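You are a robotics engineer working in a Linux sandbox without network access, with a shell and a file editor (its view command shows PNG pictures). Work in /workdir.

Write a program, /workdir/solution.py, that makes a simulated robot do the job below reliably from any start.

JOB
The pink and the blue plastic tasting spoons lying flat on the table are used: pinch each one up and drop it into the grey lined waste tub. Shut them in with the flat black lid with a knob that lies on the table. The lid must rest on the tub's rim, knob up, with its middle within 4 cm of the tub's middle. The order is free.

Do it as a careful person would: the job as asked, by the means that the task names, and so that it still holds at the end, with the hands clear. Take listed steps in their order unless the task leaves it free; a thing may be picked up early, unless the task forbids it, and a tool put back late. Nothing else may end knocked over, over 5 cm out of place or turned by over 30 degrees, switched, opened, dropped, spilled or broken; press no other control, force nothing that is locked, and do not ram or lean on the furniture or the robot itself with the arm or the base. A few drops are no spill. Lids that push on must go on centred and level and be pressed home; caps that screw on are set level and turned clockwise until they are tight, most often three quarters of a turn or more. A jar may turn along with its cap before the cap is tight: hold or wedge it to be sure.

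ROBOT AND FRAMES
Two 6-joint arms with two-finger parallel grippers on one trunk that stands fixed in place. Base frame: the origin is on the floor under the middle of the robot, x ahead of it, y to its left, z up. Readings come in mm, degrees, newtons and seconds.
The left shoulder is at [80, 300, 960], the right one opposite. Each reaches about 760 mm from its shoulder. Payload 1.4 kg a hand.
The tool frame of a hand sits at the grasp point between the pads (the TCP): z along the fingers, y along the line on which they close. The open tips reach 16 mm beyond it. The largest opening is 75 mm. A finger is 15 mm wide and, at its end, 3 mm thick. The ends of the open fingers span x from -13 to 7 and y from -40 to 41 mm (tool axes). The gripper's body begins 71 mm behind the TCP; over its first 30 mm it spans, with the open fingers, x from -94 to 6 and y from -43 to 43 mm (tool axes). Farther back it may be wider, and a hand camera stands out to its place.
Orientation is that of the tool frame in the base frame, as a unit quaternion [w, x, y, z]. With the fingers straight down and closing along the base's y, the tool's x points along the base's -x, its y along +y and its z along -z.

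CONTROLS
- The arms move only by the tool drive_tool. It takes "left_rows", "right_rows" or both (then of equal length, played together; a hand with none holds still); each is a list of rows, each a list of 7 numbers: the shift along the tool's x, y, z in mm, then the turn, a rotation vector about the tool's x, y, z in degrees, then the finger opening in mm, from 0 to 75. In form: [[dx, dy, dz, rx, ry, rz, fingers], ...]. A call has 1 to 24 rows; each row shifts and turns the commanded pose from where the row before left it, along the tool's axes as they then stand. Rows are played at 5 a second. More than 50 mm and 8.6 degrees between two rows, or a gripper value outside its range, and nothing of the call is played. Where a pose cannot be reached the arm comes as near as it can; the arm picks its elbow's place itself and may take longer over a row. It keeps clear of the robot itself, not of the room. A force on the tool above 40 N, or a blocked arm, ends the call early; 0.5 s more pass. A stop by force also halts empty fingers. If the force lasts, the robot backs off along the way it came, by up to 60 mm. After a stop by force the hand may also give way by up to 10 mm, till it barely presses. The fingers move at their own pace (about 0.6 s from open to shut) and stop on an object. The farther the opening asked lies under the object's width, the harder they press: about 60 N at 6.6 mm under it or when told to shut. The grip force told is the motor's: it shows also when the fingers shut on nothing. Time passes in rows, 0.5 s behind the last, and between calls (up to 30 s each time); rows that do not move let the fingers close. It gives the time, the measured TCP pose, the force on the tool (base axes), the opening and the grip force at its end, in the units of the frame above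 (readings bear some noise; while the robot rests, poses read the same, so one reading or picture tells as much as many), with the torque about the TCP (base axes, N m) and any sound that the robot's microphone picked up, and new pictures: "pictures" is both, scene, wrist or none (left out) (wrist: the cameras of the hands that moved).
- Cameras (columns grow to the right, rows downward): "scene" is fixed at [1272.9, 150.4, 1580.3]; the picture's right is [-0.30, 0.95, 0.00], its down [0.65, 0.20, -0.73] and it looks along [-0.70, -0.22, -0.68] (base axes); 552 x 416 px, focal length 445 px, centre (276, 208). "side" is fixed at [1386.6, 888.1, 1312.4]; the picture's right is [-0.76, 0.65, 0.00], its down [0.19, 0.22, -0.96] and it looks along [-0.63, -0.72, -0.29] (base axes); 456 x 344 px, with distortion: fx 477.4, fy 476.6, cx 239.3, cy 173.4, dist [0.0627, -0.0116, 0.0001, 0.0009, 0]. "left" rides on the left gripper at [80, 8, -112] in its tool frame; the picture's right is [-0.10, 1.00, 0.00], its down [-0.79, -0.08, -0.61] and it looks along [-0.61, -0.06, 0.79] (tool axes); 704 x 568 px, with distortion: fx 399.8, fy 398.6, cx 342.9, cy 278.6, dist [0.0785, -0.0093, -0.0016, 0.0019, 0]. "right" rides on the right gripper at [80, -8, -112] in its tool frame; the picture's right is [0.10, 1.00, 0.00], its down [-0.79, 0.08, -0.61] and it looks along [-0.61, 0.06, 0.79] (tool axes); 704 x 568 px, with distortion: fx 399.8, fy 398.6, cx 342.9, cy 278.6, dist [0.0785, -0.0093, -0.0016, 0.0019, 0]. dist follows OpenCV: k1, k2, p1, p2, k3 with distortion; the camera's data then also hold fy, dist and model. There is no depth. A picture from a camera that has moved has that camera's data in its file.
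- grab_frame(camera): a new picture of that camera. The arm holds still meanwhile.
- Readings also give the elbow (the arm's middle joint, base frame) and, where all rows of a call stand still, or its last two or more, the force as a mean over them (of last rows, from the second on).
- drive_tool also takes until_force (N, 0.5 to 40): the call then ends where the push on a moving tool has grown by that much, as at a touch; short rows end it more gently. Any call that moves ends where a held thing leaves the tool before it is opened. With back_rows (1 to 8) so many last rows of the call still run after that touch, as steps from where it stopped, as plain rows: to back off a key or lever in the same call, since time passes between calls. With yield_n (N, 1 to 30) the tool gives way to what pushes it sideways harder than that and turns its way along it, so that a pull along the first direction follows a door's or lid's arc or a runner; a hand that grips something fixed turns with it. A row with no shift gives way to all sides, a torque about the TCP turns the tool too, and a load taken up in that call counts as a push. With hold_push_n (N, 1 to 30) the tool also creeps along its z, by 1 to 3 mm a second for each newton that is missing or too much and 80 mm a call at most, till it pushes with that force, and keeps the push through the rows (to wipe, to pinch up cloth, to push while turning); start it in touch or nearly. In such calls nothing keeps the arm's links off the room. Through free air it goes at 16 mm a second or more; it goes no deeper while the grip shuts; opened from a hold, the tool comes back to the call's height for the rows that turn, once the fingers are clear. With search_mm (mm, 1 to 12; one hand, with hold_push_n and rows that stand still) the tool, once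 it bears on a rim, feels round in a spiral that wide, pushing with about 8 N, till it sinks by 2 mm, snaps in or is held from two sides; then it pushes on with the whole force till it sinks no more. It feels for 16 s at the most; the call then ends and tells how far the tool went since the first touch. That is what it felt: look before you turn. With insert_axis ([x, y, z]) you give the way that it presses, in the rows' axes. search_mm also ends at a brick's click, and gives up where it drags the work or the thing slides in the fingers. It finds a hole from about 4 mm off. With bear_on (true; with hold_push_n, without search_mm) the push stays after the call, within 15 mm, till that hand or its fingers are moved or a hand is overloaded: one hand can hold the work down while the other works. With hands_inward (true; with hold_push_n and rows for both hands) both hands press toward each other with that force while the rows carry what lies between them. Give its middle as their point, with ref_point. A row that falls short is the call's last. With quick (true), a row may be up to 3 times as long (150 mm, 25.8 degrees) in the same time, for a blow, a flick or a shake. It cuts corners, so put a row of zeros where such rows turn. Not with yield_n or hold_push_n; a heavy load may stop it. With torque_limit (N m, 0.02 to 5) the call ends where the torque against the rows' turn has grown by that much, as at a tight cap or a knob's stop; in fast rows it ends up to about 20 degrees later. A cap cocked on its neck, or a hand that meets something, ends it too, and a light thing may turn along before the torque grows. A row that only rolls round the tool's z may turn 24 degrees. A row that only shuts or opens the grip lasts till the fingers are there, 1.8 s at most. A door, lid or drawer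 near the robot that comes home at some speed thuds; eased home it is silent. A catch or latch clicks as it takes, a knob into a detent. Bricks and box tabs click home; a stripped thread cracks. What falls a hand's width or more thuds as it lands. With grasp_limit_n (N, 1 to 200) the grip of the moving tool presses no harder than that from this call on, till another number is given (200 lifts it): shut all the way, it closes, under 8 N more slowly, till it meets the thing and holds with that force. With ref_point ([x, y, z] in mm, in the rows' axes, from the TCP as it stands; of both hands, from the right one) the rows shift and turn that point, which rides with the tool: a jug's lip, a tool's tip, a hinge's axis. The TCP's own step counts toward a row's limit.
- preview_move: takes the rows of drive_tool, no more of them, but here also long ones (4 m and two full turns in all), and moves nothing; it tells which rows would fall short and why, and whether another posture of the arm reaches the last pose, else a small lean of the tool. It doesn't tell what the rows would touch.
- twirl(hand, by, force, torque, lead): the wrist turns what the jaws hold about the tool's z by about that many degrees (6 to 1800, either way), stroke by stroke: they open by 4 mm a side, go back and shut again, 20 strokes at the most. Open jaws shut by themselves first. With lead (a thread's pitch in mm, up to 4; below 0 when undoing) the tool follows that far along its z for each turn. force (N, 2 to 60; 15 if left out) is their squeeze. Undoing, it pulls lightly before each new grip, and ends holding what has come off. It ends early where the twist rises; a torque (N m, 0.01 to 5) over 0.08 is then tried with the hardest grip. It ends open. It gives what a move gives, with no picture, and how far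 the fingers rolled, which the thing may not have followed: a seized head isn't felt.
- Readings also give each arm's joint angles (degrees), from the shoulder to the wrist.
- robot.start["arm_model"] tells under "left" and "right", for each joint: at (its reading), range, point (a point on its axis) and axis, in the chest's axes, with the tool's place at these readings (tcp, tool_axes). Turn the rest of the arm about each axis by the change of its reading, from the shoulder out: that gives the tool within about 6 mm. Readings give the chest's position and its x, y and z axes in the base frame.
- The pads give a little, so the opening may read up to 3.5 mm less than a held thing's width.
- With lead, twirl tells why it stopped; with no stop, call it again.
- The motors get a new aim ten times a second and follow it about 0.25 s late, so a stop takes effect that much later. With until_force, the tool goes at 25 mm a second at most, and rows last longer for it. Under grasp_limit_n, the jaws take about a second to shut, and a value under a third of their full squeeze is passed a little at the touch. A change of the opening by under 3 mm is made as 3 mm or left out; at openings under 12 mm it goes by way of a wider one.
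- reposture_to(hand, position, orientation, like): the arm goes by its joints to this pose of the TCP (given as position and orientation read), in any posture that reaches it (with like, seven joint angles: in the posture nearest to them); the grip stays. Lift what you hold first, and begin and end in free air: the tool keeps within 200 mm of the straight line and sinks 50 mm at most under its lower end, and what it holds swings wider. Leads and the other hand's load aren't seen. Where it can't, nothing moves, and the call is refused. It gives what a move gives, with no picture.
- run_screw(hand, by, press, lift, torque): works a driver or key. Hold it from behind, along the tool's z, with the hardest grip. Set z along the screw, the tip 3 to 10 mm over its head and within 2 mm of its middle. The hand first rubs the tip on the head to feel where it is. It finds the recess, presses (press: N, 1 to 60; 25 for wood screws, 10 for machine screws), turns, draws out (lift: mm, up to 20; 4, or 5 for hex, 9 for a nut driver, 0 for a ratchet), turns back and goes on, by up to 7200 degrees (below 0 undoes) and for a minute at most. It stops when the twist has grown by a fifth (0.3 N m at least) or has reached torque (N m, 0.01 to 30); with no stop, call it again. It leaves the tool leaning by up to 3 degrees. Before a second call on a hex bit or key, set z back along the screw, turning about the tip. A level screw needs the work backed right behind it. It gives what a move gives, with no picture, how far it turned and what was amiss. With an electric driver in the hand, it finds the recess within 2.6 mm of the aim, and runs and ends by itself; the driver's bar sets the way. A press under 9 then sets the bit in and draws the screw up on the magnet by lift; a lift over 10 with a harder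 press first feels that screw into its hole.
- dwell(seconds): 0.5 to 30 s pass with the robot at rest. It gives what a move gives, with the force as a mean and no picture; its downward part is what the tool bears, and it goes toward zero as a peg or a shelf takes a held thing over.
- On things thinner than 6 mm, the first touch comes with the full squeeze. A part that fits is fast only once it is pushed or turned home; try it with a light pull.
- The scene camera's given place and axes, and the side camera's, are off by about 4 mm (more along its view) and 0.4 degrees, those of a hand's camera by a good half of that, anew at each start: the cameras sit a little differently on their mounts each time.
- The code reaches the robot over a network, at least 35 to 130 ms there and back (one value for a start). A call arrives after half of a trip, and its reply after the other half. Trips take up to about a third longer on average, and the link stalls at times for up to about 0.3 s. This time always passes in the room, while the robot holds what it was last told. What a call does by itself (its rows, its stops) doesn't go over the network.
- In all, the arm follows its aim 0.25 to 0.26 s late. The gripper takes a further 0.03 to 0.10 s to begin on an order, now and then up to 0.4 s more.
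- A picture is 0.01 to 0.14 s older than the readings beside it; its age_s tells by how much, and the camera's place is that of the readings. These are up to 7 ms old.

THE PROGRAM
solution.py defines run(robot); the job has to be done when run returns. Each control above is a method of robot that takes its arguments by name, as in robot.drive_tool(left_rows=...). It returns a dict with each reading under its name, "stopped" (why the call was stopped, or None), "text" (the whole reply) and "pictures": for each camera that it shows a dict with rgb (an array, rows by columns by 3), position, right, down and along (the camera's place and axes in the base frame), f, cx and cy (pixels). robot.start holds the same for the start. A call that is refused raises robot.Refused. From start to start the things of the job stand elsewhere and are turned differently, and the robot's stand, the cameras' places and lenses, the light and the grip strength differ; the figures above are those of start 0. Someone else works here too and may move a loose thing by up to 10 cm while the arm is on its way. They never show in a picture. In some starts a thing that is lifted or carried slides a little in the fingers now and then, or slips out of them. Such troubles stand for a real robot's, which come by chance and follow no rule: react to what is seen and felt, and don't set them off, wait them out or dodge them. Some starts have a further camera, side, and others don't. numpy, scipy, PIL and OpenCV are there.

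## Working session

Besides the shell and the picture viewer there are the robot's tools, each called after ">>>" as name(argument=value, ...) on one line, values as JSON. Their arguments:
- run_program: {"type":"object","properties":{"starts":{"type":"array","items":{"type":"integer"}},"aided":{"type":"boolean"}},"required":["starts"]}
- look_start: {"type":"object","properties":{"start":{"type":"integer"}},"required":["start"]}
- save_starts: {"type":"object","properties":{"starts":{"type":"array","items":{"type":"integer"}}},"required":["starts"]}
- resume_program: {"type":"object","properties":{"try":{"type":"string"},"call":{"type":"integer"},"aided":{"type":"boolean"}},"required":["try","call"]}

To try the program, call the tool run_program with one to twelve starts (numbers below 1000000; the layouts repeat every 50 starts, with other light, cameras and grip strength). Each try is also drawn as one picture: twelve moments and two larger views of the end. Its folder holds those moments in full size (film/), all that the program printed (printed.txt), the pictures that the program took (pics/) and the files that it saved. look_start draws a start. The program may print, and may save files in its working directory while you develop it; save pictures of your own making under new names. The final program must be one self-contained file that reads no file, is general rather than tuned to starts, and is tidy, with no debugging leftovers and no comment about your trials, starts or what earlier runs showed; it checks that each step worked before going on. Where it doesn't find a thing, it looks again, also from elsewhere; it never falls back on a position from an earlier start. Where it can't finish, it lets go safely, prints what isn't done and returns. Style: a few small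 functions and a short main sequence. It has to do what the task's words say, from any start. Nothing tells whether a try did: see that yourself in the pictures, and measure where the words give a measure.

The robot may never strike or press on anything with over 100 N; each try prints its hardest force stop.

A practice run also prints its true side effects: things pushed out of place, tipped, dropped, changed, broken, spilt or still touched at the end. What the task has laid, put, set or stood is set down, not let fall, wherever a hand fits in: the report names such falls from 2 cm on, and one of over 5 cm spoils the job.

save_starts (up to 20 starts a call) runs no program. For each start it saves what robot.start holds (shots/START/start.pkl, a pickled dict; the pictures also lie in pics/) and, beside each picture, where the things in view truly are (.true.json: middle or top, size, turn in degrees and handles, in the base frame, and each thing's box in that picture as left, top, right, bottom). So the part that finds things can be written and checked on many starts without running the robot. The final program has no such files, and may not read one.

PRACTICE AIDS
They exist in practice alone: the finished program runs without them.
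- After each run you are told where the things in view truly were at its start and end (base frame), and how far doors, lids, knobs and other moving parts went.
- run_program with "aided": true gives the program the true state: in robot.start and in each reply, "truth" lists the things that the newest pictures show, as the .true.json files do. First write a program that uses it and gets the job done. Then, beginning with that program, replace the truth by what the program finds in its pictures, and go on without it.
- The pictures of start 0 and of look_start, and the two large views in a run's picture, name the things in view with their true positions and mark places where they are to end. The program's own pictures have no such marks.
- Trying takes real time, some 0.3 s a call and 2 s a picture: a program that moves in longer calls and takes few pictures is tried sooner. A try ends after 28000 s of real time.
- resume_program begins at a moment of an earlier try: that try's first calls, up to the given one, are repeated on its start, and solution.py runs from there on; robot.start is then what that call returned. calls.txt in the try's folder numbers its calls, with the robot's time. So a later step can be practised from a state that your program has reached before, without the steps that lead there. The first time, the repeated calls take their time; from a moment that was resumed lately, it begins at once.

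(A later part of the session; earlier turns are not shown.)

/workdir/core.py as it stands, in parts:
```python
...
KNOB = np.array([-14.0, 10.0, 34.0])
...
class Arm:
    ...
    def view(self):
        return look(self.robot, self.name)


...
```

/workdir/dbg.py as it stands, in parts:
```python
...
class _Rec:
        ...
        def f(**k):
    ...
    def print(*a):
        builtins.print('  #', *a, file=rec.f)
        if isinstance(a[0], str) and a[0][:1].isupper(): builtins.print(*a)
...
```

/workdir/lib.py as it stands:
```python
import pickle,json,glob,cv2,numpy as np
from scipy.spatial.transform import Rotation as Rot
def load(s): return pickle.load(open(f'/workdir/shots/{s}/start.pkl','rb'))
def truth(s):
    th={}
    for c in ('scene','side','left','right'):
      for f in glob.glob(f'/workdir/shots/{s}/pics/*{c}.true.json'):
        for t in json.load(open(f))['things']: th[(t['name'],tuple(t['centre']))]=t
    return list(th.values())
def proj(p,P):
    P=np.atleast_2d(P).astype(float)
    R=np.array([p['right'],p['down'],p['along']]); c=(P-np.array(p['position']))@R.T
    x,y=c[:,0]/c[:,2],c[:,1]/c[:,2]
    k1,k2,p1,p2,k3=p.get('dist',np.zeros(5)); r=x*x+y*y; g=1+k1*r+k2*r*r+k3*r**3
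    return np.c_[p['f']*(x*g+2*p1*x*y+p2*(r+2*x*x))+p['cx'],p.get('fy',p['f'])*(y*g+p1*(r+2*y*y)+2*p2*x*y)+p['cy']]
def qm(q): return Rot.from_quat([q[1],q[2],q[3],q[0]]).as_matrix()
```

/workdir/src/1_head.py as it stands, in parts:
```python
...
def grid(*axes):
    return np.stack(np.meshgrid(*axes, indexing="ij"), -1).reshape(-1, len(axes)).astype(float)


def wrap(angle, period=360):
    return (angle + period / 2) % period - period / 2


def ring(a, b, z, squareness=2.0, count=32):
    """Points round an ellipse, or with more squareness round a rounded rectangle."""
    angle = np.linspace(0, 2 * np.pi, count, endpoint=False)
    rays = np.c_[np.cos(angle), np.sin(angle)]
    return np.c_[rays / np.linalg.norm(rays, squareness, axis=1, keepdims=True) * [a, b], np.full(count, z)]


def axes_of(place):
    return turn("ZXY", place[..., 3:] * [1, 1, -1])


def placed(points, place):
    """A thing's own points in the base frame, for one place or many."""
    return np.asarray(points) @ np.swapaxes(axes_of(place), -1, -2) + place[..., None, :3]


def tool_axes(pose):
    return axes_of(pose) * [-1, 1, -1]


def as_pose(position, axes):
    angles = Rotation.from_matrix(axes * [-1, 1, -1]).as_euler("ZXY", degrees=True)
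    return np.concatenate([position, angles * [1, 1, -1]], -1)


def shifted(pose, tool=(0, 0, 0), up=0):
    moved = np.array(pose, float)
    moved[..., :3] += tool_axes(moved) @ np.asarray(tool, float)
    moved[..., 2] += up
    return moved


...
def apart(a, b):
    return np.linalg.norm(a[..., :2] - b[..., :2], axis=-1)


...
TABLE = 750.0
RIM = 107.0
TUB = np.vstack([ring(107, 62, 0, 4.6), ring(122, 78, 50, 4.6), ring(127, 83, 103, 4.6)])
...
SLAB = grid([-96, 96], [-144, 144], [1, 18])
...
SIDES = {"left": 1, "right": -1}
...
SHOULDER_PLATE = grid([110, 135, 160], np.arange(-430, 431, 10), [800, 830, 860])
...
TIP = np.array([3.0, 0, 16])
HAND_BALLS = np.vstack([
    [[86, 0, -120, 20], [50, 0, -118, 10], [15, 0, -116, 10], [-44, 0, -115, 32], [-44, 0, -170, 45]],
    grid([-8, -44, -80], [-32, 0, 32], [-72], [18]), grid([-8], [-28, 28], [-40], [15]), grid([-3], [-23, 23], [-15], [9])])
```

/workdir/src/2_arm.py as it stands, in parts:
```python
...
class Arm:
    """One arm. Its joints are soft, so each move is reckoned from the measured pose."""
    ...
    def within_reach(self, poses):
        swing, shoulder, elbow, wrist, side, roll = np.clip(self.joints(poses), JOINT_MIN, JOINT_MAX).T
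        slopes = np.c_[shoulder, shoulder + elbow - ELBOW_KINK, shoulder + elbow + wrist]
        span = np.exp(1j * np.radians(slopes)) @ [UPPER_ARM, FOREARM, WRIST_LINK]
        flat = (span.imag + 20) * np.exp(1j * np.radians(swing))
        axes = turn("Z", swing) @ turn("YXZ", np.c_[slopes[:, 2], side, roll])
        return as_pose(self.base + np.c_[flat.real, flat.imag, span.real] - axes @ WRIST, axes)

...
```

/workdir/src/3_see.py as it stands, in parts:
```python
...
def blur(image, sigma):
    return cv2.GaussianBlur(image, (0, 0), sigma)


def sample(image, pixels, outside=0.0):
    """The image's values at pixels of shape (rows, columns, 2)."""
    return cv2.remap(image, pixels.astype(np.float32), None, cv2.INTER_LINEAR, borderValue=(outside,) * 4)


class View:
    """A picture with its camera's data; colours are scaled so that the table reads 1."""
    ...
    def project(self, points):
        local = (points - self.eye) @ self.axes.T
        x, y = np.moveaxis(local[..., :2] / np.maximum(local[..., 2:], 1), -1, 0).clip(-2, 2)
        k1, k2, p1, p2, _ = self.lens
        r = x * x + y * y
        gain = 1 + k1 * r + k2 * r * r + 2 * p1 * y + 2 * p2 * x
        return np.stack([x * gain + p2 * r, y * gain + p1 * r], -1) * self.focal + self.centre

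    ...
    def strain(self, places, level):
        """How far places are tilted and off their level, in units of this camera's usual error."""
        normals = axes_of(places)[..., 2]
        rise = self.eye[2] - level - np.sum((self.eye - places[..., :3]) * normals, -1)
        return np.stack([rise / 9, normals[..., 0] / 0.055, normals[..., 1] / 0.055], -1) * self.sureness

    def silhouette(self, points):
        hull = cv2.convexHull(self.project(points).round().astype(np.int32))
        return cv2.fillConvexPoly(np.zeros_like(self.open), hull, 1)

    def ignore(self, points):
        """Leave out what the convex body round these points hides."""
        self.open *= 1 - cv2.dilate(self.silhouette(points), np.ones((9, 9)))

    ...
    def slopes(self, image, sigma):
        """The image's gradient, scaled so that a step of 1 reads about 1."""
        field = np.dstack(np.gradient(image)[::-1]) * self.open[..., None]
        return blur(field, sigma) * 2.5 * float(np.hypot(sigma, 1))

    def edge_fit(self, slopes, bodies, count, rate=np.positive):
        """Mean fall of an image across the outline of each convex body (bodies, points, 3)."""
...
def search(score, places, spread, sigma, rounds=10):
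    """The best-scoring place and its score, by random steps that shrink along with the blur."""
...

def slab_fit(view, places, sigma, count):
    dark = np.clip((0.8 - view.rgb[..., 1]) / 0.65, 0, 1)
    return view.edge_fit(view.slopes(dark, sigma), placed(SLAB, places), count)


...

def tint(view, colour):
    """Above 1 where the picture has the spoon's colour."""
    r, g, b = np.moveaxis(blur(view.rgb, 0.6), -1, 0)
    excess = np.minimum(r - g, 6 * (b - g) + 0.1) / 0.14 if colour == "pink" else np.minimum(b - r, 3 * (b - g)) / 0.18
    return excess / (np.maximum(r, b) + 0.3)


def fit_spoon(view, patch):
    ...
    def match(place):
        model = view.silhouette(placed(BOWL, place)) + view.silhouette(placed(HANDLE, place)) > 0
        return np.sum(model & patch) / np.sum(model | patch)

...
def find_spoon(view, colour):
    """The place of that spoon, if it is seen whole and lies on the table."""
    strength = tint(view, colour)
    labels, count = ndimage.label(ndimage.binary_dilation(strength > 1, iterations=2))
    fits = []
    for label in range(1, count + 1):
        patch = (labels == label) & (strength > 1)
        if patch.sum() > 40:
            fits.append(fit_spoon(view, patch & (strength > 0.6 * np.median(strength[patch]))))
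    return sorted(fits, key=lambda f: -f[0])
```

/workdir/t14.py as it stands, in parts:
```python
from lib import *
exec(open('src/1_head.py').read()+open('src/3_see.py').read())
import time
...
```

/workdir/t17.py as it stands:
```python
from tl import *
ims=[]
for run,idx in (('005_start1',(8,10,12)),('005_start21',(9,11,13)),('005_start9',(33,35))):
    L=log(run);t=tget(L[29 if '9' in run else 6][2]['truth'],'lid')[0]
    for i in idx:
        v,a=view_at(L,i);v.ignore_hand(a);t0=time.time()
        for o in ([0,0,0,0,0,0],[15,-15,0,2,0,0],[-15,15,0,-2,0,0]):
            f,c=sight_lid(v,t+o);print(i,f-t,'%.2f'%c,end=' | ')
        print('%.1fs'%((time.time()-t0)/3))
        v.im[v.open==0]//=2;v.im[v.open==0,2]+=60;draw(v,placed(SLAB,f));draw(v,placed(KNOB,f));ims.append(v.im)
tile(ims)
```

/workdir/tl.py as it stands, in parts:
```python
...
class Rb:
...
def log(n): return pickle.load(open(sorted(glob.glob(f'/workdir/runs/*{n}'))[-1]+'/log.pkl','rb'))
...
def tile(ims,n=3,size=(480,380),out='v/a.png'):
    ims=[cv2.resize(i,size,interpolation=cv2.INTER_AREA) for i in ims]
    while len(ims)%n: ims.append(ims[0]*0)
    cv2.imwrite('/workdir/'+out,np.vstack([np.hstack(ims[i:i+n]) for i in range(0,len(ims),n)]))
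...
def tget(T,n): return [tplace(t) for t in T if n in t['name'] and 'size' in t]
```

View /workdir/v/a.png

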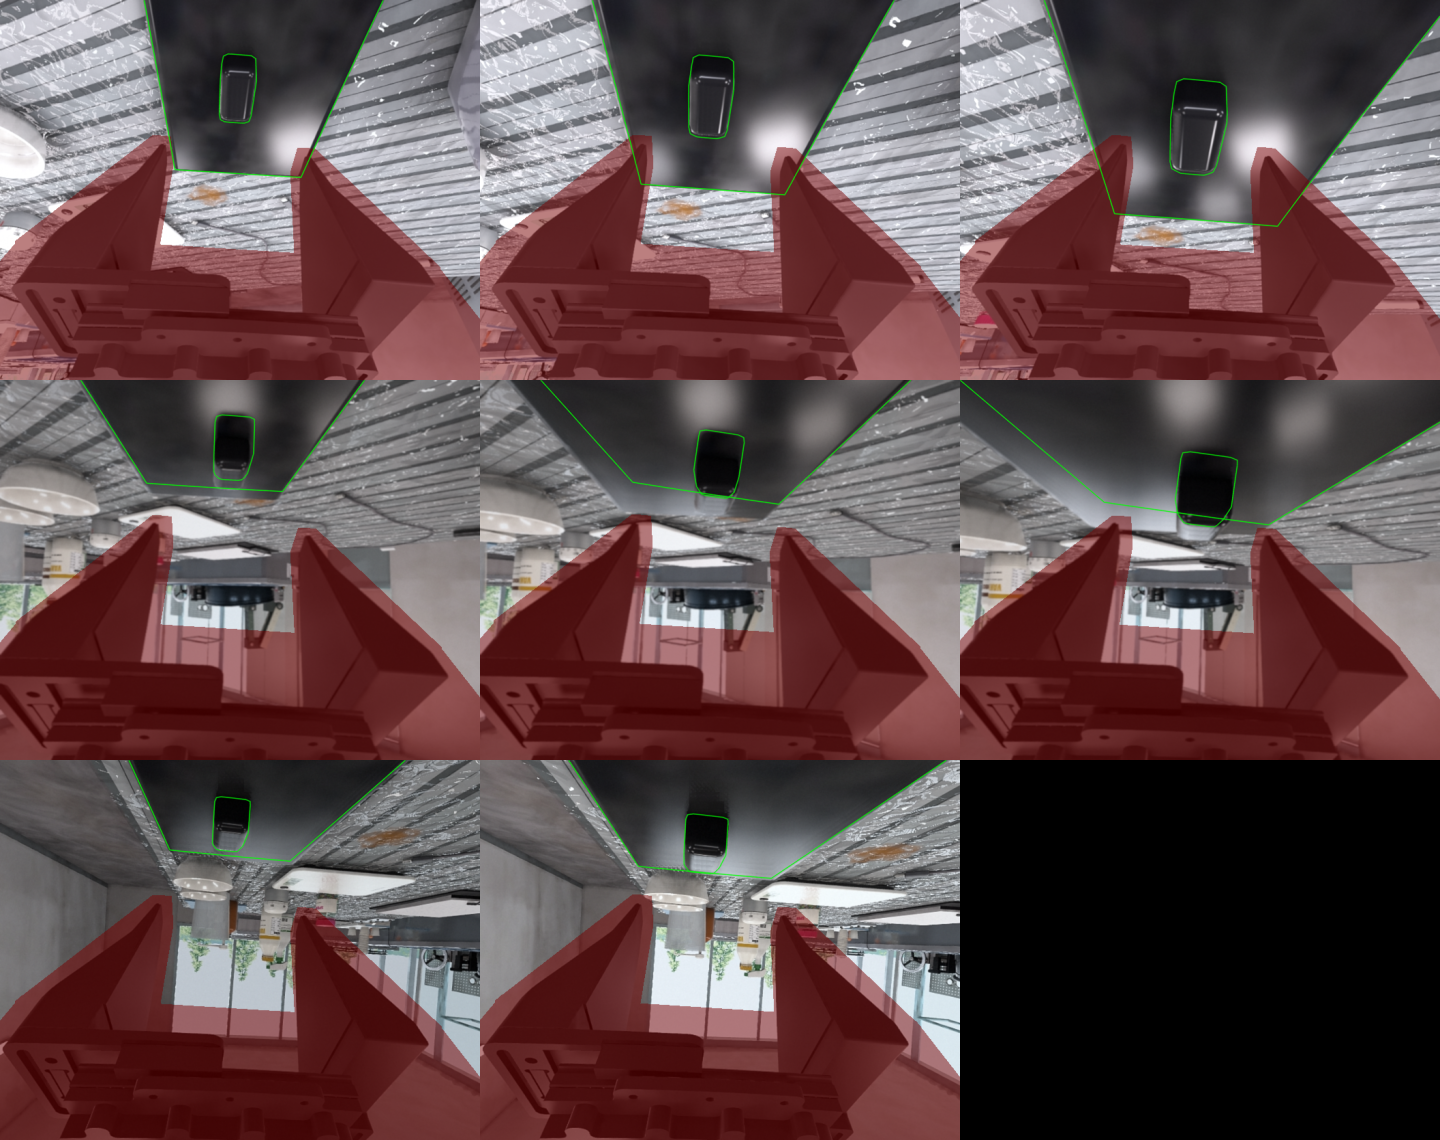

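```bash
cd /workdir && python3 - <<'E'
s=open('src/3_see.py').read()
i=s.index('def slab_fit(');j=s.index('def tint(')
s=s[:i]+'''def darkness(view):
    return np.clip((0.8 - view.rgb[..., 1]) / 0.65, 0, 1)


def find_lid(view, places):
    """The lid's dark outline gives its place; the knob sits off its middle and tells which way round it lies."""
    dark, shade = darkness(view), np.log(view.rgb[..., 1] + 0.1)
    lid, score = search(lambda p, sigma: view.edge_fit(view.slopes(dark, sigma), placed(SLAB, p), 12), places, [12, 12, 0, 6, 0, 0], 5)
    both = lid + np.outer([0, 180], np.eye(6)[3])
    block = grid(range(-27, 0, 4), range(-17, 38, 9), range(19, 50, 5))
    detail = sample(abs(blur(shade, 0.7) - blur(shade, 2.5)), view.project(placed(block, both)))
    return both[np.argmax(detail.mean(1))], score


def sight_lid(view, lid):
    """The lid's place as the hand's camera has it. From low down the lid shines, but it stays smooth."""
    grey = blur(view.rgb.mean(2), 1)
    rough = cv2.morphologyEx(abs(grey - cv2.medianBlur(grey, 5)), cv2.MORPH_CLOSE, np.ones((11, 11)))
    slab = darkness(view) - np.tanh(rough / 0.02)
    knob = -np.log(cv2.morphologyEx(grey, cv2.MORPH_OPEN, np.ones((9, 9))) + 0.1)
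    view.dbg = slab, knob

    def score(places, sigma):
        fit = view.edge_fit(view.slopes(slab, sigma + 1), placed(SLAB, places), 20) / 2
        fit += view.edge_fit(view.slopes(knob, sigma / 2), placed(KNOB, places), 6, lambda f: np.tanh(np.maximum(3 * f, -1.5 * f)))
        return fit - 0.008 * np.sum(view.strain(places, lid[2]) ** 2, 1)

    spread = np.array([15, 15, 8, 3, 3, 3])
    return search(score, np.random.default_rng(0).normal(lid, spread, (6000, 6)), spread / 3, 12, 20)


'''+s[j:]
open('src/3_see.py','w').write(s)
E
sed -i 's/ims.append(v.im)/ims+=[v.im[:330],cv2.cvtColor(np.clip(v.dbg[0]*127+127,0,255).astype(np.uint8),8)[:330],cv2.cvtColor(np.clip(255-v.dbg[1]*110,0,255).astype(np.uint8),8)[:330]]*(i in (12,11,13,35))/; s/tile(ims)/tile(ims,3,(480,225))/' t17.py; python3 t17.py
```

```text
8 [19.7 -2.1  1.2  0.7 -2.6  1. ] 0.51 | 8 [19.6 -1.9  1.5  1.  -2.6  1.4] 0.51 | 8 [19.8 -2.1  1.5  0.9 -2.9  1.1] 0.52 | 2.2s
10 [16.2 -3.2  0.8  0.4 -2.9  0.7] 0.48 | 10 [15.7 -3.   1.1  0.9 -3.   0.5] 0.49 | 10 [15.6 -3.   1.4  0.9 -2.8  0.7] 0.49 | 2.1s
12 [16.4 -2.8 -3.6 -0.5 -3.2  2.1] 0.59 | 12 [16.2 -3.1 -2.7 -0.8 -3.9  2. ] 0.58 | 12 [16.4 -2.7 -3.8 -0.4 -3.1  2.1] 0.59 | 2.3s
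9 [ 17.1  -0.8 -23.2   3.1  -4.6   0.3] 0.76 | 9 [ 22.4   1.1 -26.2   6.4  -4.1  -1.6] 0.76 | 9 [ 16.8   0.2 -23.5   3.1  -4.5  -1.2] 0.76 | 2.1s
11 [  1.1   4.2 -12.2   3.5  -3.4  -4.4] 0.73 | 11 [  0.2   3.4 -11.6   3.2  -3.4  -4.2] 0.72 | 11 [  1.4   3.4 -12.3   1.6  -3.5  -4. ] 0.72 | 2.2s
13 [ 0.9  6.1 -7.7  2.8 -1.7 -3.9] 0.69 | 13 [13.   6.9 -6.3  3.8 -6.1 -0.6] 0.66 | 13 [-7.4  5.1 -4.9  5.2 -2.5 -2.4] 0.65 | 2.2s
33 [ 11.7 -17.5 -18.4  -2.    1.9  -0.9] 0.75 | 33 [ 11.5 -17.2 -18.3  -1.6   2.   -0.9] 0.75 | 33 [ 12.6 -18.1 -18.8  -1.7   1.8  -0.5] 0.75 | 2.2s
35 [ 15.1 -20.4 -17.   -2.9   1.9   0.1] 0.82 | 35 [ 14.9 -20.2 -16.7  -2.8   1.8  -0. ] 0.82 | 35 [ 10.4 -16.2 -14.2  -2.1   2.   -0.9] 0.83 | 2.1s
```

View /workdir/v/a.png

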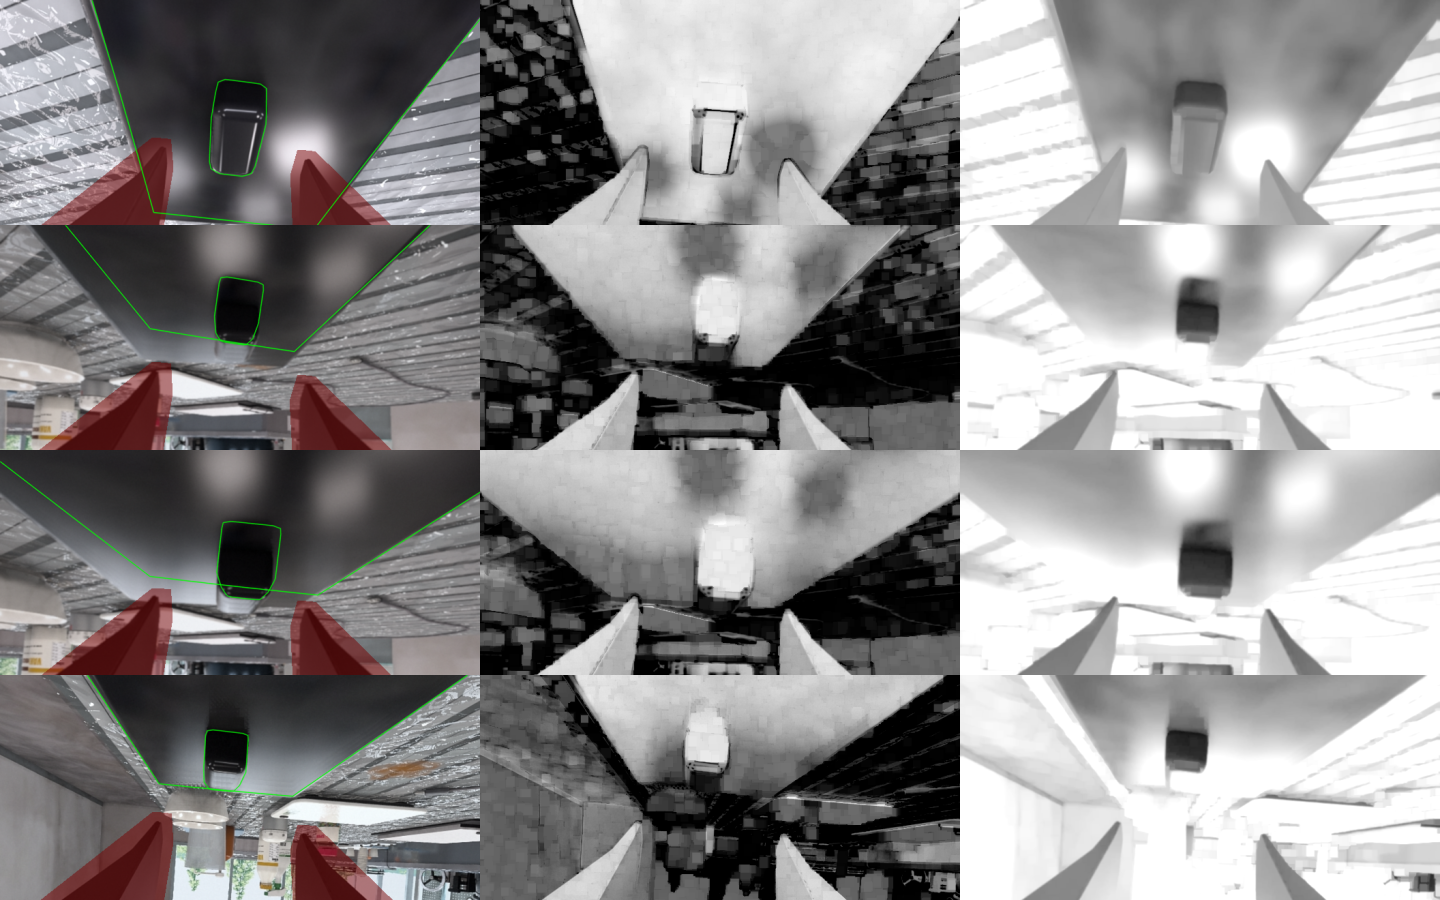

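```bash
cd /workdir && python3 - <<'E'
s=open('src/3_see.py').read()
s=s.replace("slab = darkness(view) - np.tanh(rough / 0.02)","slab = darkness(view) / 2 - np.tanh(rough / 0.02)")
s=s.replace("placed(SLAB, places), 20) / 2","placed(SLAB, places), 20)").replace("fit += view.edge_fit(view.slopes(knob, sigma / 2), placed(KNOB, places), 6, lambda f: np.tanh(np.maximum(3 * f, -1.5 * f)))","fit += view.edge_fit(view.slopes(knob, sigma / 2), placed(KNOB, places), 6, lambda f: np.tanh(5 * abs(f))) / 2")
open('src/3_see.py','w').write(s)
E
sed -i 's/ims+=\[v.im\[:330\].*$/ims.append(v.im[:330])/' t17.py; python3 t17.py
```

```text
8 [32.1 -7.7 -0.2  0.6  0.2  1.3] 0.47 | 8 [ 38.  -11.4  -8.7  -2.6  -1.    0.1] 0.47 | 8 [ 37.9 -11.3  -8.5  -2.6  -1.1   0.2] 0.47 | 2.0s
10 [15.4 -2.9  1.3  0.7 -2.7  0.4] 0.47 | 10 [15.5 -2.9  1.2  0.7 -2.4  0.3] 0.47 | 10 [15.7 -3.1  1.   0.5 -2.7  0.6] 0.47 | 1.9s
12 [13.7 -2.9 -0.8 -0.4 -3.   0.9] 0.54 | 12 [13.8 -3.  -0.9 -0.4 -2.9  0.8] 0.54 | 12 [13.9 -3.  -1.  -0.5 -3.   0.8] 0.54 | 2.0s
9 [10.4 -3.7  2.8 -0.3  1.9  2.5] 0.49 | 9 [10.2 -3.7  3.  -0.3  1.7  2.5] 0.49 | 9 [10.3 -3.6  3.  -0.5  1.8  2.4] 0.49 | 2.1s
11 [ 7.3 -0.4  3.4 -0.2  1.7  2.6] 0.51 | 11 [ 7.6 -0.4  3.4 -0.3  1.6  2.6] 0.51 | 11 [ 7.6 -0.3  3.4 -0.3  1.6  2.5] 0.51 | 2.0s
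13 [ 3.7  2.3  4.8 -0.3  0.8  2.2] 0.57 | 13 [ 3.8  2.2  4.7 -0.4  0.7  2.2] 0.57 | 13 [ 4.   2.2  4.8 -0.2  0.7  2.2] 0.57 | 1.9s
33 [  9.5 -16.1 -16.9  -2.    1.8  -0.9] 0.55 | 33 [  9.8 -16.4 -17.   -1.9   1.9  -0.9] 0.55 | 33 [  9.3 -15.9 -16.8  -1.9   1.8  -1. ] 0.55 | 1.8s
35 [ 14.6 -20.2 -16.1  -3.2   1.5   0.1] 0.61 | 35 [ 10.1 -16.1 -13.8  -2.4   2.1  -0.9] 0.63 | 35 [ 14.6 -20.2 -16.1  -3.1   1.6   0.1] 0.61 | 1.9s
```

View /workdir/v/a.png

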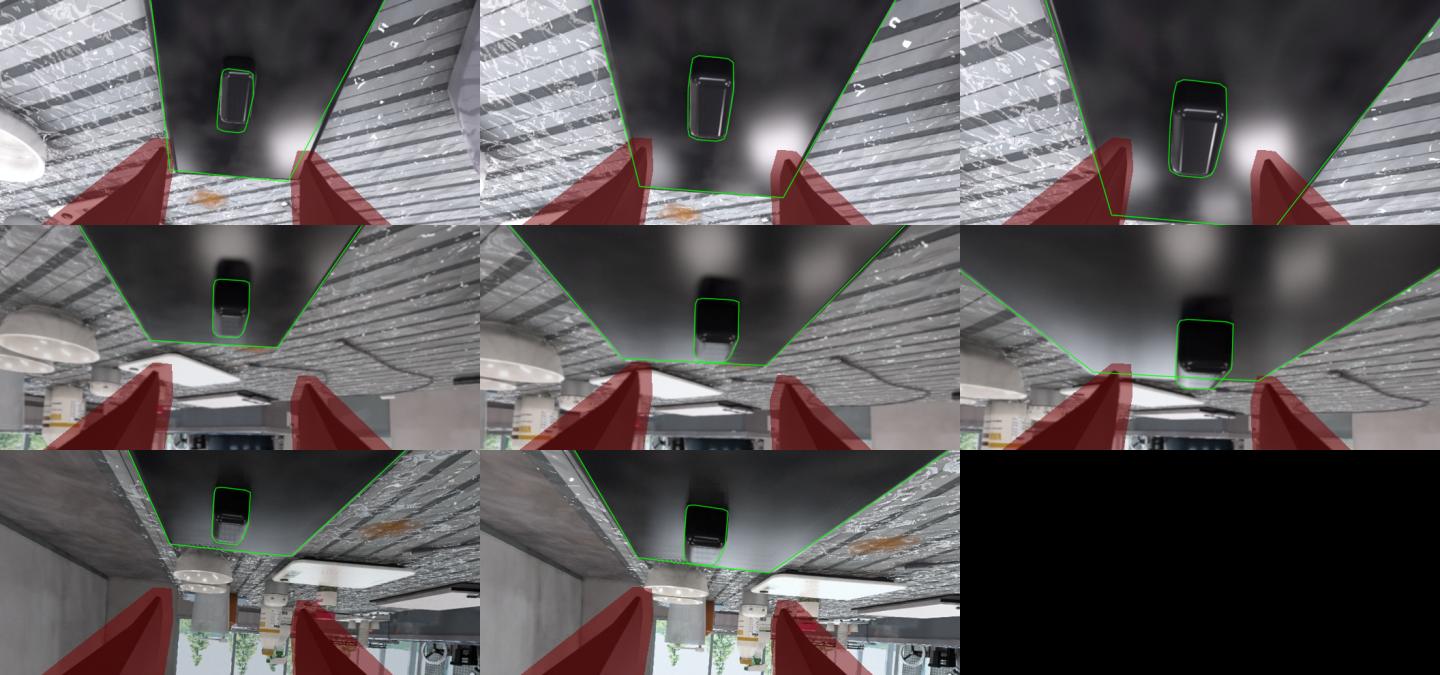

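```bash
cd /workdir && python3 - <<'E'
s=open('src/1_head.py').read()
s=s.replace('''def shifted(pose''','''def gripping(place, grip):
    """The hand's pose for a grip that is given in the axes of a thing at that place."""
    axes = axes_of(place)
    return as_pose(place[..., :3] + (axes @ grip[..., :3, None])[..., 0], axes @ tool_axes(grip))


def shifted(pose''').replace('''def tool_axes(pose)''','''def own(points, place):
    """Points of the base frame in a thing's own axes."""
    return (points - place[..., None, :3]) @ axes_of(place)


def tool_axes(pose)''')
open('src/1_head.py','w').write(s)
s=open('src/3_see.py').read()
s=s.replace("    view.dbg = slab, knob\n","")
s=s.replace("return np.sum(model & patch) / np.sum(model | patch)","return np.sum(model & patch) / np.sum(model | patch) - 0.006 * np.sum(view.strain(place, TABLE) ** 2)")
s=s.replace('''    return sorted(fits, key=lambda f: -f[0])
''','''    match, spoon = max((fit for fit in fits if np.hypot(*fit[1][:2]) < 950), key=lambda fit: fit[0], default=(0, None))
    print("spoon", colour, round(match, 2), spoon)  # DEBUG
    return spoon if match > 0.66 else None


def shows_in_tub(view, colour, tub):
    inside = view.silhouette(placed(TUB[64:] * [0.9, 0.85, 1], tub)) * view.silhouette(placed(TUB[:64], tub))
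    return np.sum(tint(view, colour) * inside > 1) > 12


def find_cups(view):
    """Points on everything that may be a paper cup: warm white or coloured, and large enough."""
    r, g, b = np.moveaxis(cv2.medianBlur(view.rgb, 5), -1, 0)
    cuplike = ((r - b > 0.03) & (g > 0.8)) | (abs(r - g) > 0.15)
    bodies = placed(CUP_FILL, grid(range(150, 850, 12), range(-600, 650, 12), [TABLE], [0], [0], [0]))
    filled = sample(cuplike * view.open, view.project(bodies)).mean(1) > 0.7
    return bodies[filled].reshape(-1, 3)


def find_table_edge(view):
    """A place on the table's near edge whose x points onto the table; the floor is darker and redder."""
    r, g, _ = np.moveaxis(blur(view.rgb, 3), -1, 0)
    points = grid(range(150, 1000, 15), range(-700, 400, 15), [TABLE])
    votes = sample(np.tanh((g - 4 * abs(r - g) - 0.65) / 0.1) * view.open, view.project(points[None]))[0]
    edges = grid(range(0, 600, 10), [0], [TABLE], range(-60, 61, 3), [0], [0])
    return max(edges, key=lambda edge: votes[own(points, edge)[:, 0] > 0].sum())
''')
open('src/3_see.py','w').write(s)
s=open('src/1_head.py').read()
i=s.index('CUP =');j=s.index('\n',i)
s=s[:i]+"CUP_FILL = np.vstack([ring(r, r, z, count=10) for r, z in ((20, 8), (24, 35), (28, 68), (12, 68))])"+s[j:]
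open('src/1_head.py','w').write(s)
E
cat > src/4_plan.py <<'E'
# ---------------------------------------------------------------- planning

def lack(value, wanted):
    return np.maximum(0, 1 - value / wanted) ** 2


def cheapest(costs, *options):
    best = np.argmin(costs)
    return (costs[best], *(option[best] for option in options))


def best_arm(arms, plan, *details):
    """The arm with the cheapest plan, followed by that plan."""
    return min(((arm, *plan(arm, *details)) for arm in arms), key=lambda choice: choice[1])


def obstacles(tub, *others):
    wall = np.linspace(ring(110, 65, 0, 4.6, 64), ring(130, 84, RIM + 6, 4.6, 64), 10).reshape(-1, 3)
    return cKDTree(np.vstack([placed(wall, tub), SHOULDER_PLATE, *others]))


def clearance(poses, things, balls=HAND_BALLS):
    centres = placed(balls[:, :3] * [-1, 1, -1], poses)
    return (things.query(centres, distance_upper_bound=100)[0] - balls[:, 3]).min(1)


def approach_cost(arm, poses, things):
    """What it costs to bring the hand down to these poses."""
    slack = arm.slack(poses)
    costs = np.full(len(poses), np.inf)
    poses, ok = poses[slack > 0], slack > 0
    if ok.any():
        way = [poses] + [arm.within_reach(shifted(poses, BACK, up)) for up in (0, 50, 100)]
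        free = np.min([clearance(stop, things) for stop in way], 0)
        costs[ok] = 5 * lack(slack[ok], 22) + 30 * lack(free, 40)
    return costs


def plan_pinch(arm, spoon, things, like=None):
    """A grip on the spoon's handle, or failing that its bowl: upright and square where there is room."""
    along, flip, skew, bank, lean = grid(
        [-40, -25, -10, 37], [0, 180], range(-60, 61, 10), range(-24, 25, 4), range(-20, 49, 4)).T
    grips = shifted(np.c_[along, 0 * along, 0 * along, flip + skew, bank, lean], -TIP)
    costs = ((along + 5) / 35) ** 2 + 4 * (along > 0) + (skew / 18) ** 2 + (bank / 7) ** 2 + ((lean - 4) / 35) ** 2
    costs += 8 * lack(shifted(grips, HAND_BALLS[0, :3])[:, 2] - HAND_BALLS[0, 3], 35)
    if like is not None:
        costs += (abs(grips - like).max(1) / 8) ** 2
    return cheapest(costs + approach_cost(arm, gripping(spoon, grips), things), grips)


def plan_drop(arm, tub, grip):
    """A pose that holds the spoon in the tub's mouth."""
    spoon = own(grid([-48, 0, 48], [0], [3]), grip) * [-1, 1, -1]
    x, y, z, yaw, lean = grid(range(-50, 51, 25), [-15, 0, 15], range(85, 146, 15), range(-150, 151, 10), range(0, 61, 6)).T
    poses = shifted(np.c_[placed(np.c_[x, y, z], tub), yaw, 0 * yaw, lean], -spoon.mean(0))
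    things, slack = obstacles(tub), np.minimum(arm.slack(poses), arm.slack(shifted(poses, up=160 - z)))
    costs = z / 60 + (lean / 50) ** 2 + 4 * lack(slack, 15) + 20 * lack(clearance(poses, things), 45)
    costs += 15 * lack(clearance(shifted(poses, up=RIM - 20 - z), things, np.c_[spoon, [5, 5, 12]]), 70)
    return cheapest(np.where(slack > 0, costs, np.inf), poses)


def gap(lids, tub):
    """The level distance from the tub's rim to a lid at each of these places."""
    return (abs(own(placed(ring(130, 84, 0, 4.6, 64), tub), lids * [1, 1, 1, 1, 0, 0])) - SLAB.max(0))[..., :2].max(2).min(1)


def askew(lid, tub):
    return abs(wrap(lid[..., 3] - tub[3] - 90, 180))


def plan_carry(arm, lid, tub):
    """A grip on the knob and the lid's place on the tub: as square as this arm can set it."""
    yaw, lean = grid([90, -90, 0, 180], range(0, 53, 4)).T
    grips = shifted(np.c_[np.tile(KNOB_MIDDLE, (len(yaw), 1)), yaw, 0 * yaw, lean], (0, 0, -6))
    costs = approach_cost(arm, gripping(lid, grips), obstacles(tub)) + (lean / 40) ** 4 + 3 * (yaw % 180 == 0)
    ends = grid([tub[0]], [tub[1]], [TABLE + RIM], tub[3] + np.arange(0, 360, 5), [lid[4]], [lid[5]])
    g, e = grid(range(len(grips)), range(len(ends))).astype(int).T
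    costs, grips, ends = costs[g], grips[g], ends[e]
    puts = gripping(ends, grips)
    short = abs(wrap(arm.within_reach(puts) - puts)) @ [1, 1, 1, 10, 10, 10]
    costs += askew(ends, tub) / 8 + 4 * (askew(ends, tub) > 6) + 2 * lack(arm.slack(puts).clip(0), 15) + short / 6
    costs += abs(puts[:, 3] - gripping(lid, grips)[:, 3]) / 180
    return cheapest(np.where(short < 55, costs, np.inf), grips, ends)


def plan_lift(arm, pose, lid, tub):
    """A sideways shift with which the lid rises clear of the tub."""
    shifts = grid(range(-45, 46, 15), range(-45, 46, 15), *[[0]] * 4)
    way = [lid + arm.within_reach(shifted(pose + shifts, up=up)) - pose for up in (25, 80, 140)]
    return cheapest(10 * lack(np.min([gap(lids, tub) for lids in way], 0), 55) + apart(shifts, 0 * lid) / 100, shifts)[1]


def plan_drag(arm, lid, tub, edge):
    """Where to press on the lid, and how far to slide it, so that its knob comes within reach."""
    x, y, lean = grid(range(-75, 76, 15), range(-120, 121, 15), range(10, 41, 10)).T
    tips = placed(np.c_[x, y, 0 * x + SLAB[:, 2].max()], lid)
    bearing = np.degrees(np.arctan2(*(tips - arm.base).T[1::-1]))
    presses, things = shifted(np.c_[tips, bearing, 0 * x, lean], -TIP), obstacles(tub)
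    by_knob = (abs(np.c_[x, y] - KNOB_MIDDLE[:2]) < [45, 60]).all(1) | (apart(tips, arm.base) > apart(lid, arm.base) - 40)
    base = np.where(by_knob, np.inf, approach_cost(arm, presses, things) + (lean / 35) ** 2 + (np.hypot(x, y) / 90) ** 2)
    plans = [(np.inf, None, None)]
    for shift in grid(range(-120, 1, 20), range(-80, 81, 20), *[[0]] * 4):
        gaps = gap(np.linspace(lid, lid + shift, 5), tub)
        if apart(shift, 0 * shift) > 25 and gaps.min() >= min(30, gaps[0]) and own((lid + shift)[:3], edge)[0, 0] > 60:
            costs = base + 20 * lack(own(tips + shift[:3], edge)[:, 0], 50) + 30 * lack(clearance(presses + shift, things), 40)
            cost, press = cheapest(costs, presses)
            plans.append((cost + apart(shift, 0 * shift) / 60 + plan_carry(arm, lid + shift, tub)[0], press, shift))
    return min(plans, key=lambda plan: plan[0])


E
cat > t18.py <<'E'
from tl import *
np.set_printoptions(precision=0)
for s in range(30):
    d=load(s);T=truth(s);arms=[Arm(Rb(d),n) for n in SIDES];tub=tget(T,'tub')[0];lid=tget(T,'lid')[0]
    v=View(Rb(d),'scene');v.ignore(placed(TUB,tub));v.ignore(placed(SLAB,lid))
    edge=find_table_edge(v);o=f'{s} e{edge[[0,3]]} in{own(lid[:3],edge)[0,0]:.0f} gap{gap(lid[None],tub)[0]:.0f}';t0=time.time()
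    for k in range(6):
        if lid[2]>800 and apart(lid,tub)<20 and askew(lid,tub)<8: break
        arm,c,grip,end=best_arm(arms,plan_carry,lid,tub)
        if c>9 and lid[2]<800:
            c2,press,shift=plan_drag(arms[1],lid,tub,edge)
            if c2<c: lid=lid+shift;o+=f' | drag {c:.0f}>{c2:.0f} {shift[:2]} l{press[5]:.0f}';continue
        if c==np.inf: o+=' FAIL';break
        put=gripping(end,grip);sh=arm.within_reach(put[None])[0]-put
        o+=f' | {arm.name[0]} {c:.0f} {"W" if grip[3]%180==0 else "n"} l{grip[5]:.0f} a{askew(end,tub):.0f} s{np.linalg.norm(sh[:2]):.0f}'
        lid=end+sh*[1,1,0,0,0,0]
    print(o,'%.0fs'%(time.time()-t0))
E
python3 t18.py
```

```text
Traceback (most recent call last):
  File "/workdir/t18.py", line 9, in <module>
    arm,c,grip,end=best_arm(arms,plan_carry,lid,tub)
                   ~~~~~~~~^^^^^^^^^^^^^^^^^^^^^^^^^
  File "<string>", line 429, in best_arm
  File "<string>", line 429, in <genexpr>
  File "<string>", line 489, in plan_carry
NameError: name 'KNOB_MIDDLE' is not defined
```

```bash
cd /workdir && cat > t19.py <<'E'
from tl import *
np.set_printoptions(precision=0)
ims=[]
for s in range(30):
    d=load(s);T=truth(s);arms=[Arm(Rb(d),n) for n in SIDES];tub=tget(T,'tub')[0];lid=tget(T,'lid')[0]
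    v=View(Rb(d),'scene');v.ignore(placed(TUB*1.1,tub));v.ignore(placed(SLAB,lid));cups=find_cups(v)
    im=d['pictures']['scene']['rgb'][...,::-1].copy()
    for p in v.project(cups.reshape(-1,40,3).mean(1)).astype(int): cv2.circle(im,tuple(map(int,p)),2,(0,0,255),-1)
    ims.append(im)
    things=obstacles(tub,cups);tc=cKDTree(np.vstack([placed(np.vstack([ring(34,34,z) for z in (40,55,70)]),c) for c in tget(T,'cup')]+[[[0,0,0]]]))
    o=f'{s}';t0=time.time()
    for sp in sorted(tget(T,'spoon'),key=lambda p:p[1])[:2]:
        arm,c,grip=best_arm(arms,plan_pinch,sp,things);p=gripping(sp,grip)[None];c2,drop=plan_drop(arm,tub,grip)
        o+=f' | {arm.name[0]} {c:.0f} {shifted(grip,TIP)[[0,3,4,5]]} tub{min(99,clearance(p,obstacles(tub))[0]):.0f} cup{min(99,clearance(p,tc)[0]):.0f} d{c2:.0f}'
    print(o)
print(time.time()-t0)
tile(ims[:12],4,(400,300))
E
python3 t19.py
```

```text
Traceback (most recent call last):
  File "/workdir/t19.py", line 13, in <module>
    arm,c,grip=best_arm(arms,plan_pinch,sp,things);p=gripping(sp,grip)[None];c2,drop=plan_drop(arm,tub,grip)
               ~~~~~~~~^^^^^^^^^^^^^^^^^^^^^^^^^^^
  File "<string>", line 429, in best_arm
  File "<string>", line 429, in <genexpr>
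  File "<string>", line 463, in plan_pinch
  File "<string>", line 448, in approach_cost
NameError: name 'BACK' is not defined
```

```bash
cd /workdir && python3 - <<'E'
s=open('src/1_head.py').read()
s=s.replace('BOWL =','KNOB_MIDDLE = np.array([-14, 9.5, 33])\nBOWL =').replace('HAND_BALLS = ','BACK = np.array([-5.0, 0, -30])\nHAND_BALLS = ')
open('src/1_head.py','w').write(s)
E
(python3 t18.py > o18.txt 2>&1 &) ; python3 t19.py; sleep 20; cat o18.txt
```

```text
0 | l 0 [-10.   0.   0.   4.] tub99 cup99 d5 | l 0 [-10.   0.   0.  -8.] tub99 cup68 d4
1 | l 0 [-10. 180.   0.  -4.] tub40 cup99 d2 | l 0 [-10.   0.   0.   4.] tub99 cup99 d2
2 | l 4 [-40. 160.  -4.  40.] tub44 cup99 d2 | l 0 [-10.   0.   0.   4.] tub46 cup99 d2
3 | l 3 [-10. 170.   0.  44.] tub75 cup99 d1 | l 0 [-10.   0.   0.   4.] tub65 cup99 d2
4 | l 4 [-10.   0.   0. -20.] tub27 cup99 d2 | l 5 [-25.  30.  -8. -20.] tub34 cup99 d3
5 | l 1 [-10. 180.   0.  40.] tub37 cup79 d3 | l 0 [-10.   0.   0.  -8.] tub38 cup99 d3
6 | r 1 [-10. 180.   0. -12.] tub37 cup99 d3 | l 1 [-10. -10.   0.  28.] tub38 cup-8 d2
7 | l 0 [-10. 180.   0.  -8.] tub41 cup77 d5 | l 0 [-10. 180.   0.   4.] tub99 cup99 d5
8 | l 0 [-10.   0.   0. -12.] tub39 cup99 d3 | l 0 [-10.   0.   0.   4.] tub99 cup48 d3
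9 | l 2 [-10.   0.   0. -20.] tub32 cup99 d4 | l 0 [-10. 190.   0.   4.] tub42 cup99 d5
10 | l 3 [-40.   0.  -4.  40.] tub37 cup99 d2 | l 2 [-10. 190.   4.  40.] tub55 cup99 d2
11 | r 0 [-10.   0.   0.   4.] tub50 cup99 d3 | l 0 [-10.   0.   0.  28.] tub43 cup99 d3
12 | l 0 [-10. 180.   0.   4.] tub44 cup99 d4 | l 0 [-10. 180.   0.   4.] tub45 cup55 d4
13 | l 0 [-10.   0.   0.   4.] tub62 cup99 d4 | l 0 [-10. 180.   0.   4.] tub99 cup44 d5
14 | l 1 [-10. 180.   0.  40.] tub41 cup99 d5 | l 0 [-10.   0.   0.   4.] tub99 cup68 d4
15 | l 0 [-10. 180.   0.   0.] tub39 cup99 d3 | l 0 [-10.   0.   0.  12.] tub51 cup99 d3
16 | l 0 [-10. 180.   0.   4.] tub99 cup55 d5 | l 0 [-10. 180.   0.   4.] tub99 cup99 d5
17 | l 2 [-10. 190.   0.  40.] tub38 cup64 d7 | l 0 [-10.   0.   0.   4.] tub99 cup74 d5
18 | l 3 [-40.  10.   4.  40.] tub99 cup51 d2 | l 0 [-10.   0.   0.   4.] tub99 cup99 d2
19 | l 0 [-10.   0.   0.   4.] tub73 cup48 d2 | l 0 [-10. 180.   0.   4.] tub99 cup43 d3
20 | l 2 [-25.  10.  -4.  16.] tub35 cup99 d4 | l 0 [-10. 180.   0.   4.] tub56 cup99 d4
21 | l 0 [-10. 180.   0.   4.] tub99 cup99 d6 | l 0 [-10.   0.   0.  16.] tub41 cup99 d5
22 | r 0 [-10. 180.   0.   0.] tub45 cup99 d3 | l 0 [-10.   0.   0.   4.] tub71 cup42 d3
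23 | l 0 [-10.   0.   0.   4.] tub99 cup63 d3 | l 0 [-10.   0.   0.   4.] tub66 cup99 d3
24 | l 0 [-10.   0.   0.   4.] tub41 cup99 d4 | l 0 [-10. 180.   0.   4.] tub99 cup71 d5
25 | l 0 [-10.   0.   0.   4.] tub66 cup48 d5 | l 0 [-10. 180.   0.   8.] tub99 cup99 d7
26 | l 0 [-10.   0.   0.  16.] tub39 cup99 d2 | l 0 [-10.   0.   0.  16.] tub99 cup37 d2
27 | l 0 [-10.   0.   0.  -8.] tub44 cup99 d3 | l 0 [-10. 180.   0.  20.] tub39 cup99 d4
28 | l 0 [-10. 180.   0.   4.] tub99 cup99 d3 | l 0 [-10.   0.   0.   4.] tub99 cup99 d3
29 | l 0 [-10. 180.   0.   4.] tub52 cup99 d4 | l 0 [-10.   0.   0.   4.] tub99 cup99 d3
3.868370294570923
0 e[300.  45.] in126 gap125 | drag inf>8 [-60. -20.] l40 | r 5 W l44 a0 s0 2s
1 e[350.   0.] in123 gap29 | r 0 n l16 a0 s0 0s
2 e[290.   0.] in170 gap89 | r 0 n l16 a0 s0 0s
3 e[330.   0.] in129 gap56 | r 1 n l24 a0 s0 0s
4 e[190.  45.] in168 gap157 | r 1 n l40 a0 s0 0s
5 e[210.  45.] in159 gap118 | r 1 n l40 a0 s0 0s
6 e[210.  45.] in100 gap115 | r 1 n l36 a0 s0 0s
7 e[220.  45.] in236 gap20 | drag inf>14 [-60. -80.] l40 | drag 11>3 [-20. -40.] l20 | r 1 n l32 a0 s0 2s
8 e[390.  33.] in121 gap79 | r 1 n l40 a0 s0 0s
9 e[190.  45.] in234 gap62 | drag inf>5 [-120.  -80.] l40 | r 1 n l28 a0 s0 2s
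10 e[390.   0.] in194 gap29 | r 1 n l28 a0 s0 0s
11 e[210.  45.] in183 gap56 | drag 13>3 [-40. -40.] l20 | r 1 n l32 a0 s0 2s
12 e[280.  45.] in217 gap79 FAIL 3s
13 e[280.  39.] in204 gap57 | r 13 W l52 a10 s0 | r 0 n l32 a0 s0 2s
14 e[270.  45.] in185 gap46 | drag inf>5 [-80. -60.] l40 | r 1 n l40 a0 s0 2s
15 e[390.  36.] in180 gap65 | drag inf>8 [-80. -40.] l40 | r 5 W l40 a0 s0 2s
16 e[210.  45.] in165 gap42 | r 1 n l40 a0 s0 0s
17 e[180.  45.] in166 gap95 | r 12 W l52 a15 s0 | r 1 n l32 a0 s0 4s
18 e[320.   0.] in119 gap49 | r 0 n l8 a0 s0 0s
19 e[370.  27.] in227 gap45 | r 2 n l44 a0 s0 0s
20 e[400.  36.] in67 gap57 | r 3 n l44 a0 s0 0s
21 e[270.  45.] in131 gap61 | r 3 n l52 a0 s0 0s
22 e[ 0. 54.] in249 gap52 | r 0 n l32 a0 s0 0s
23 e[240.  42.] in155 gap13 | r 1 n l32 a0 s0 0s
24 e[200.  51.] in120 gap143 | r 6 n l52 a5 s0 0s
25 e[90. 42.] in252 gap76 | r 4 n l52 a0 s0 0s
26 e[330.   0.] in206 gap104 | r 2 n l40 a5 s0 0s
27 e[330.  27.] in202 gap129 | r 1 n l36 a0 s0 0s
28 e[280.  45.] in155 gap80 | drag 16>5 [-60. -40.] l30 | r 2 n l44 a0 s0 2s
29 e[320.  42.] in124 gap34 | r 6 W l40 a5 s0 0s
```

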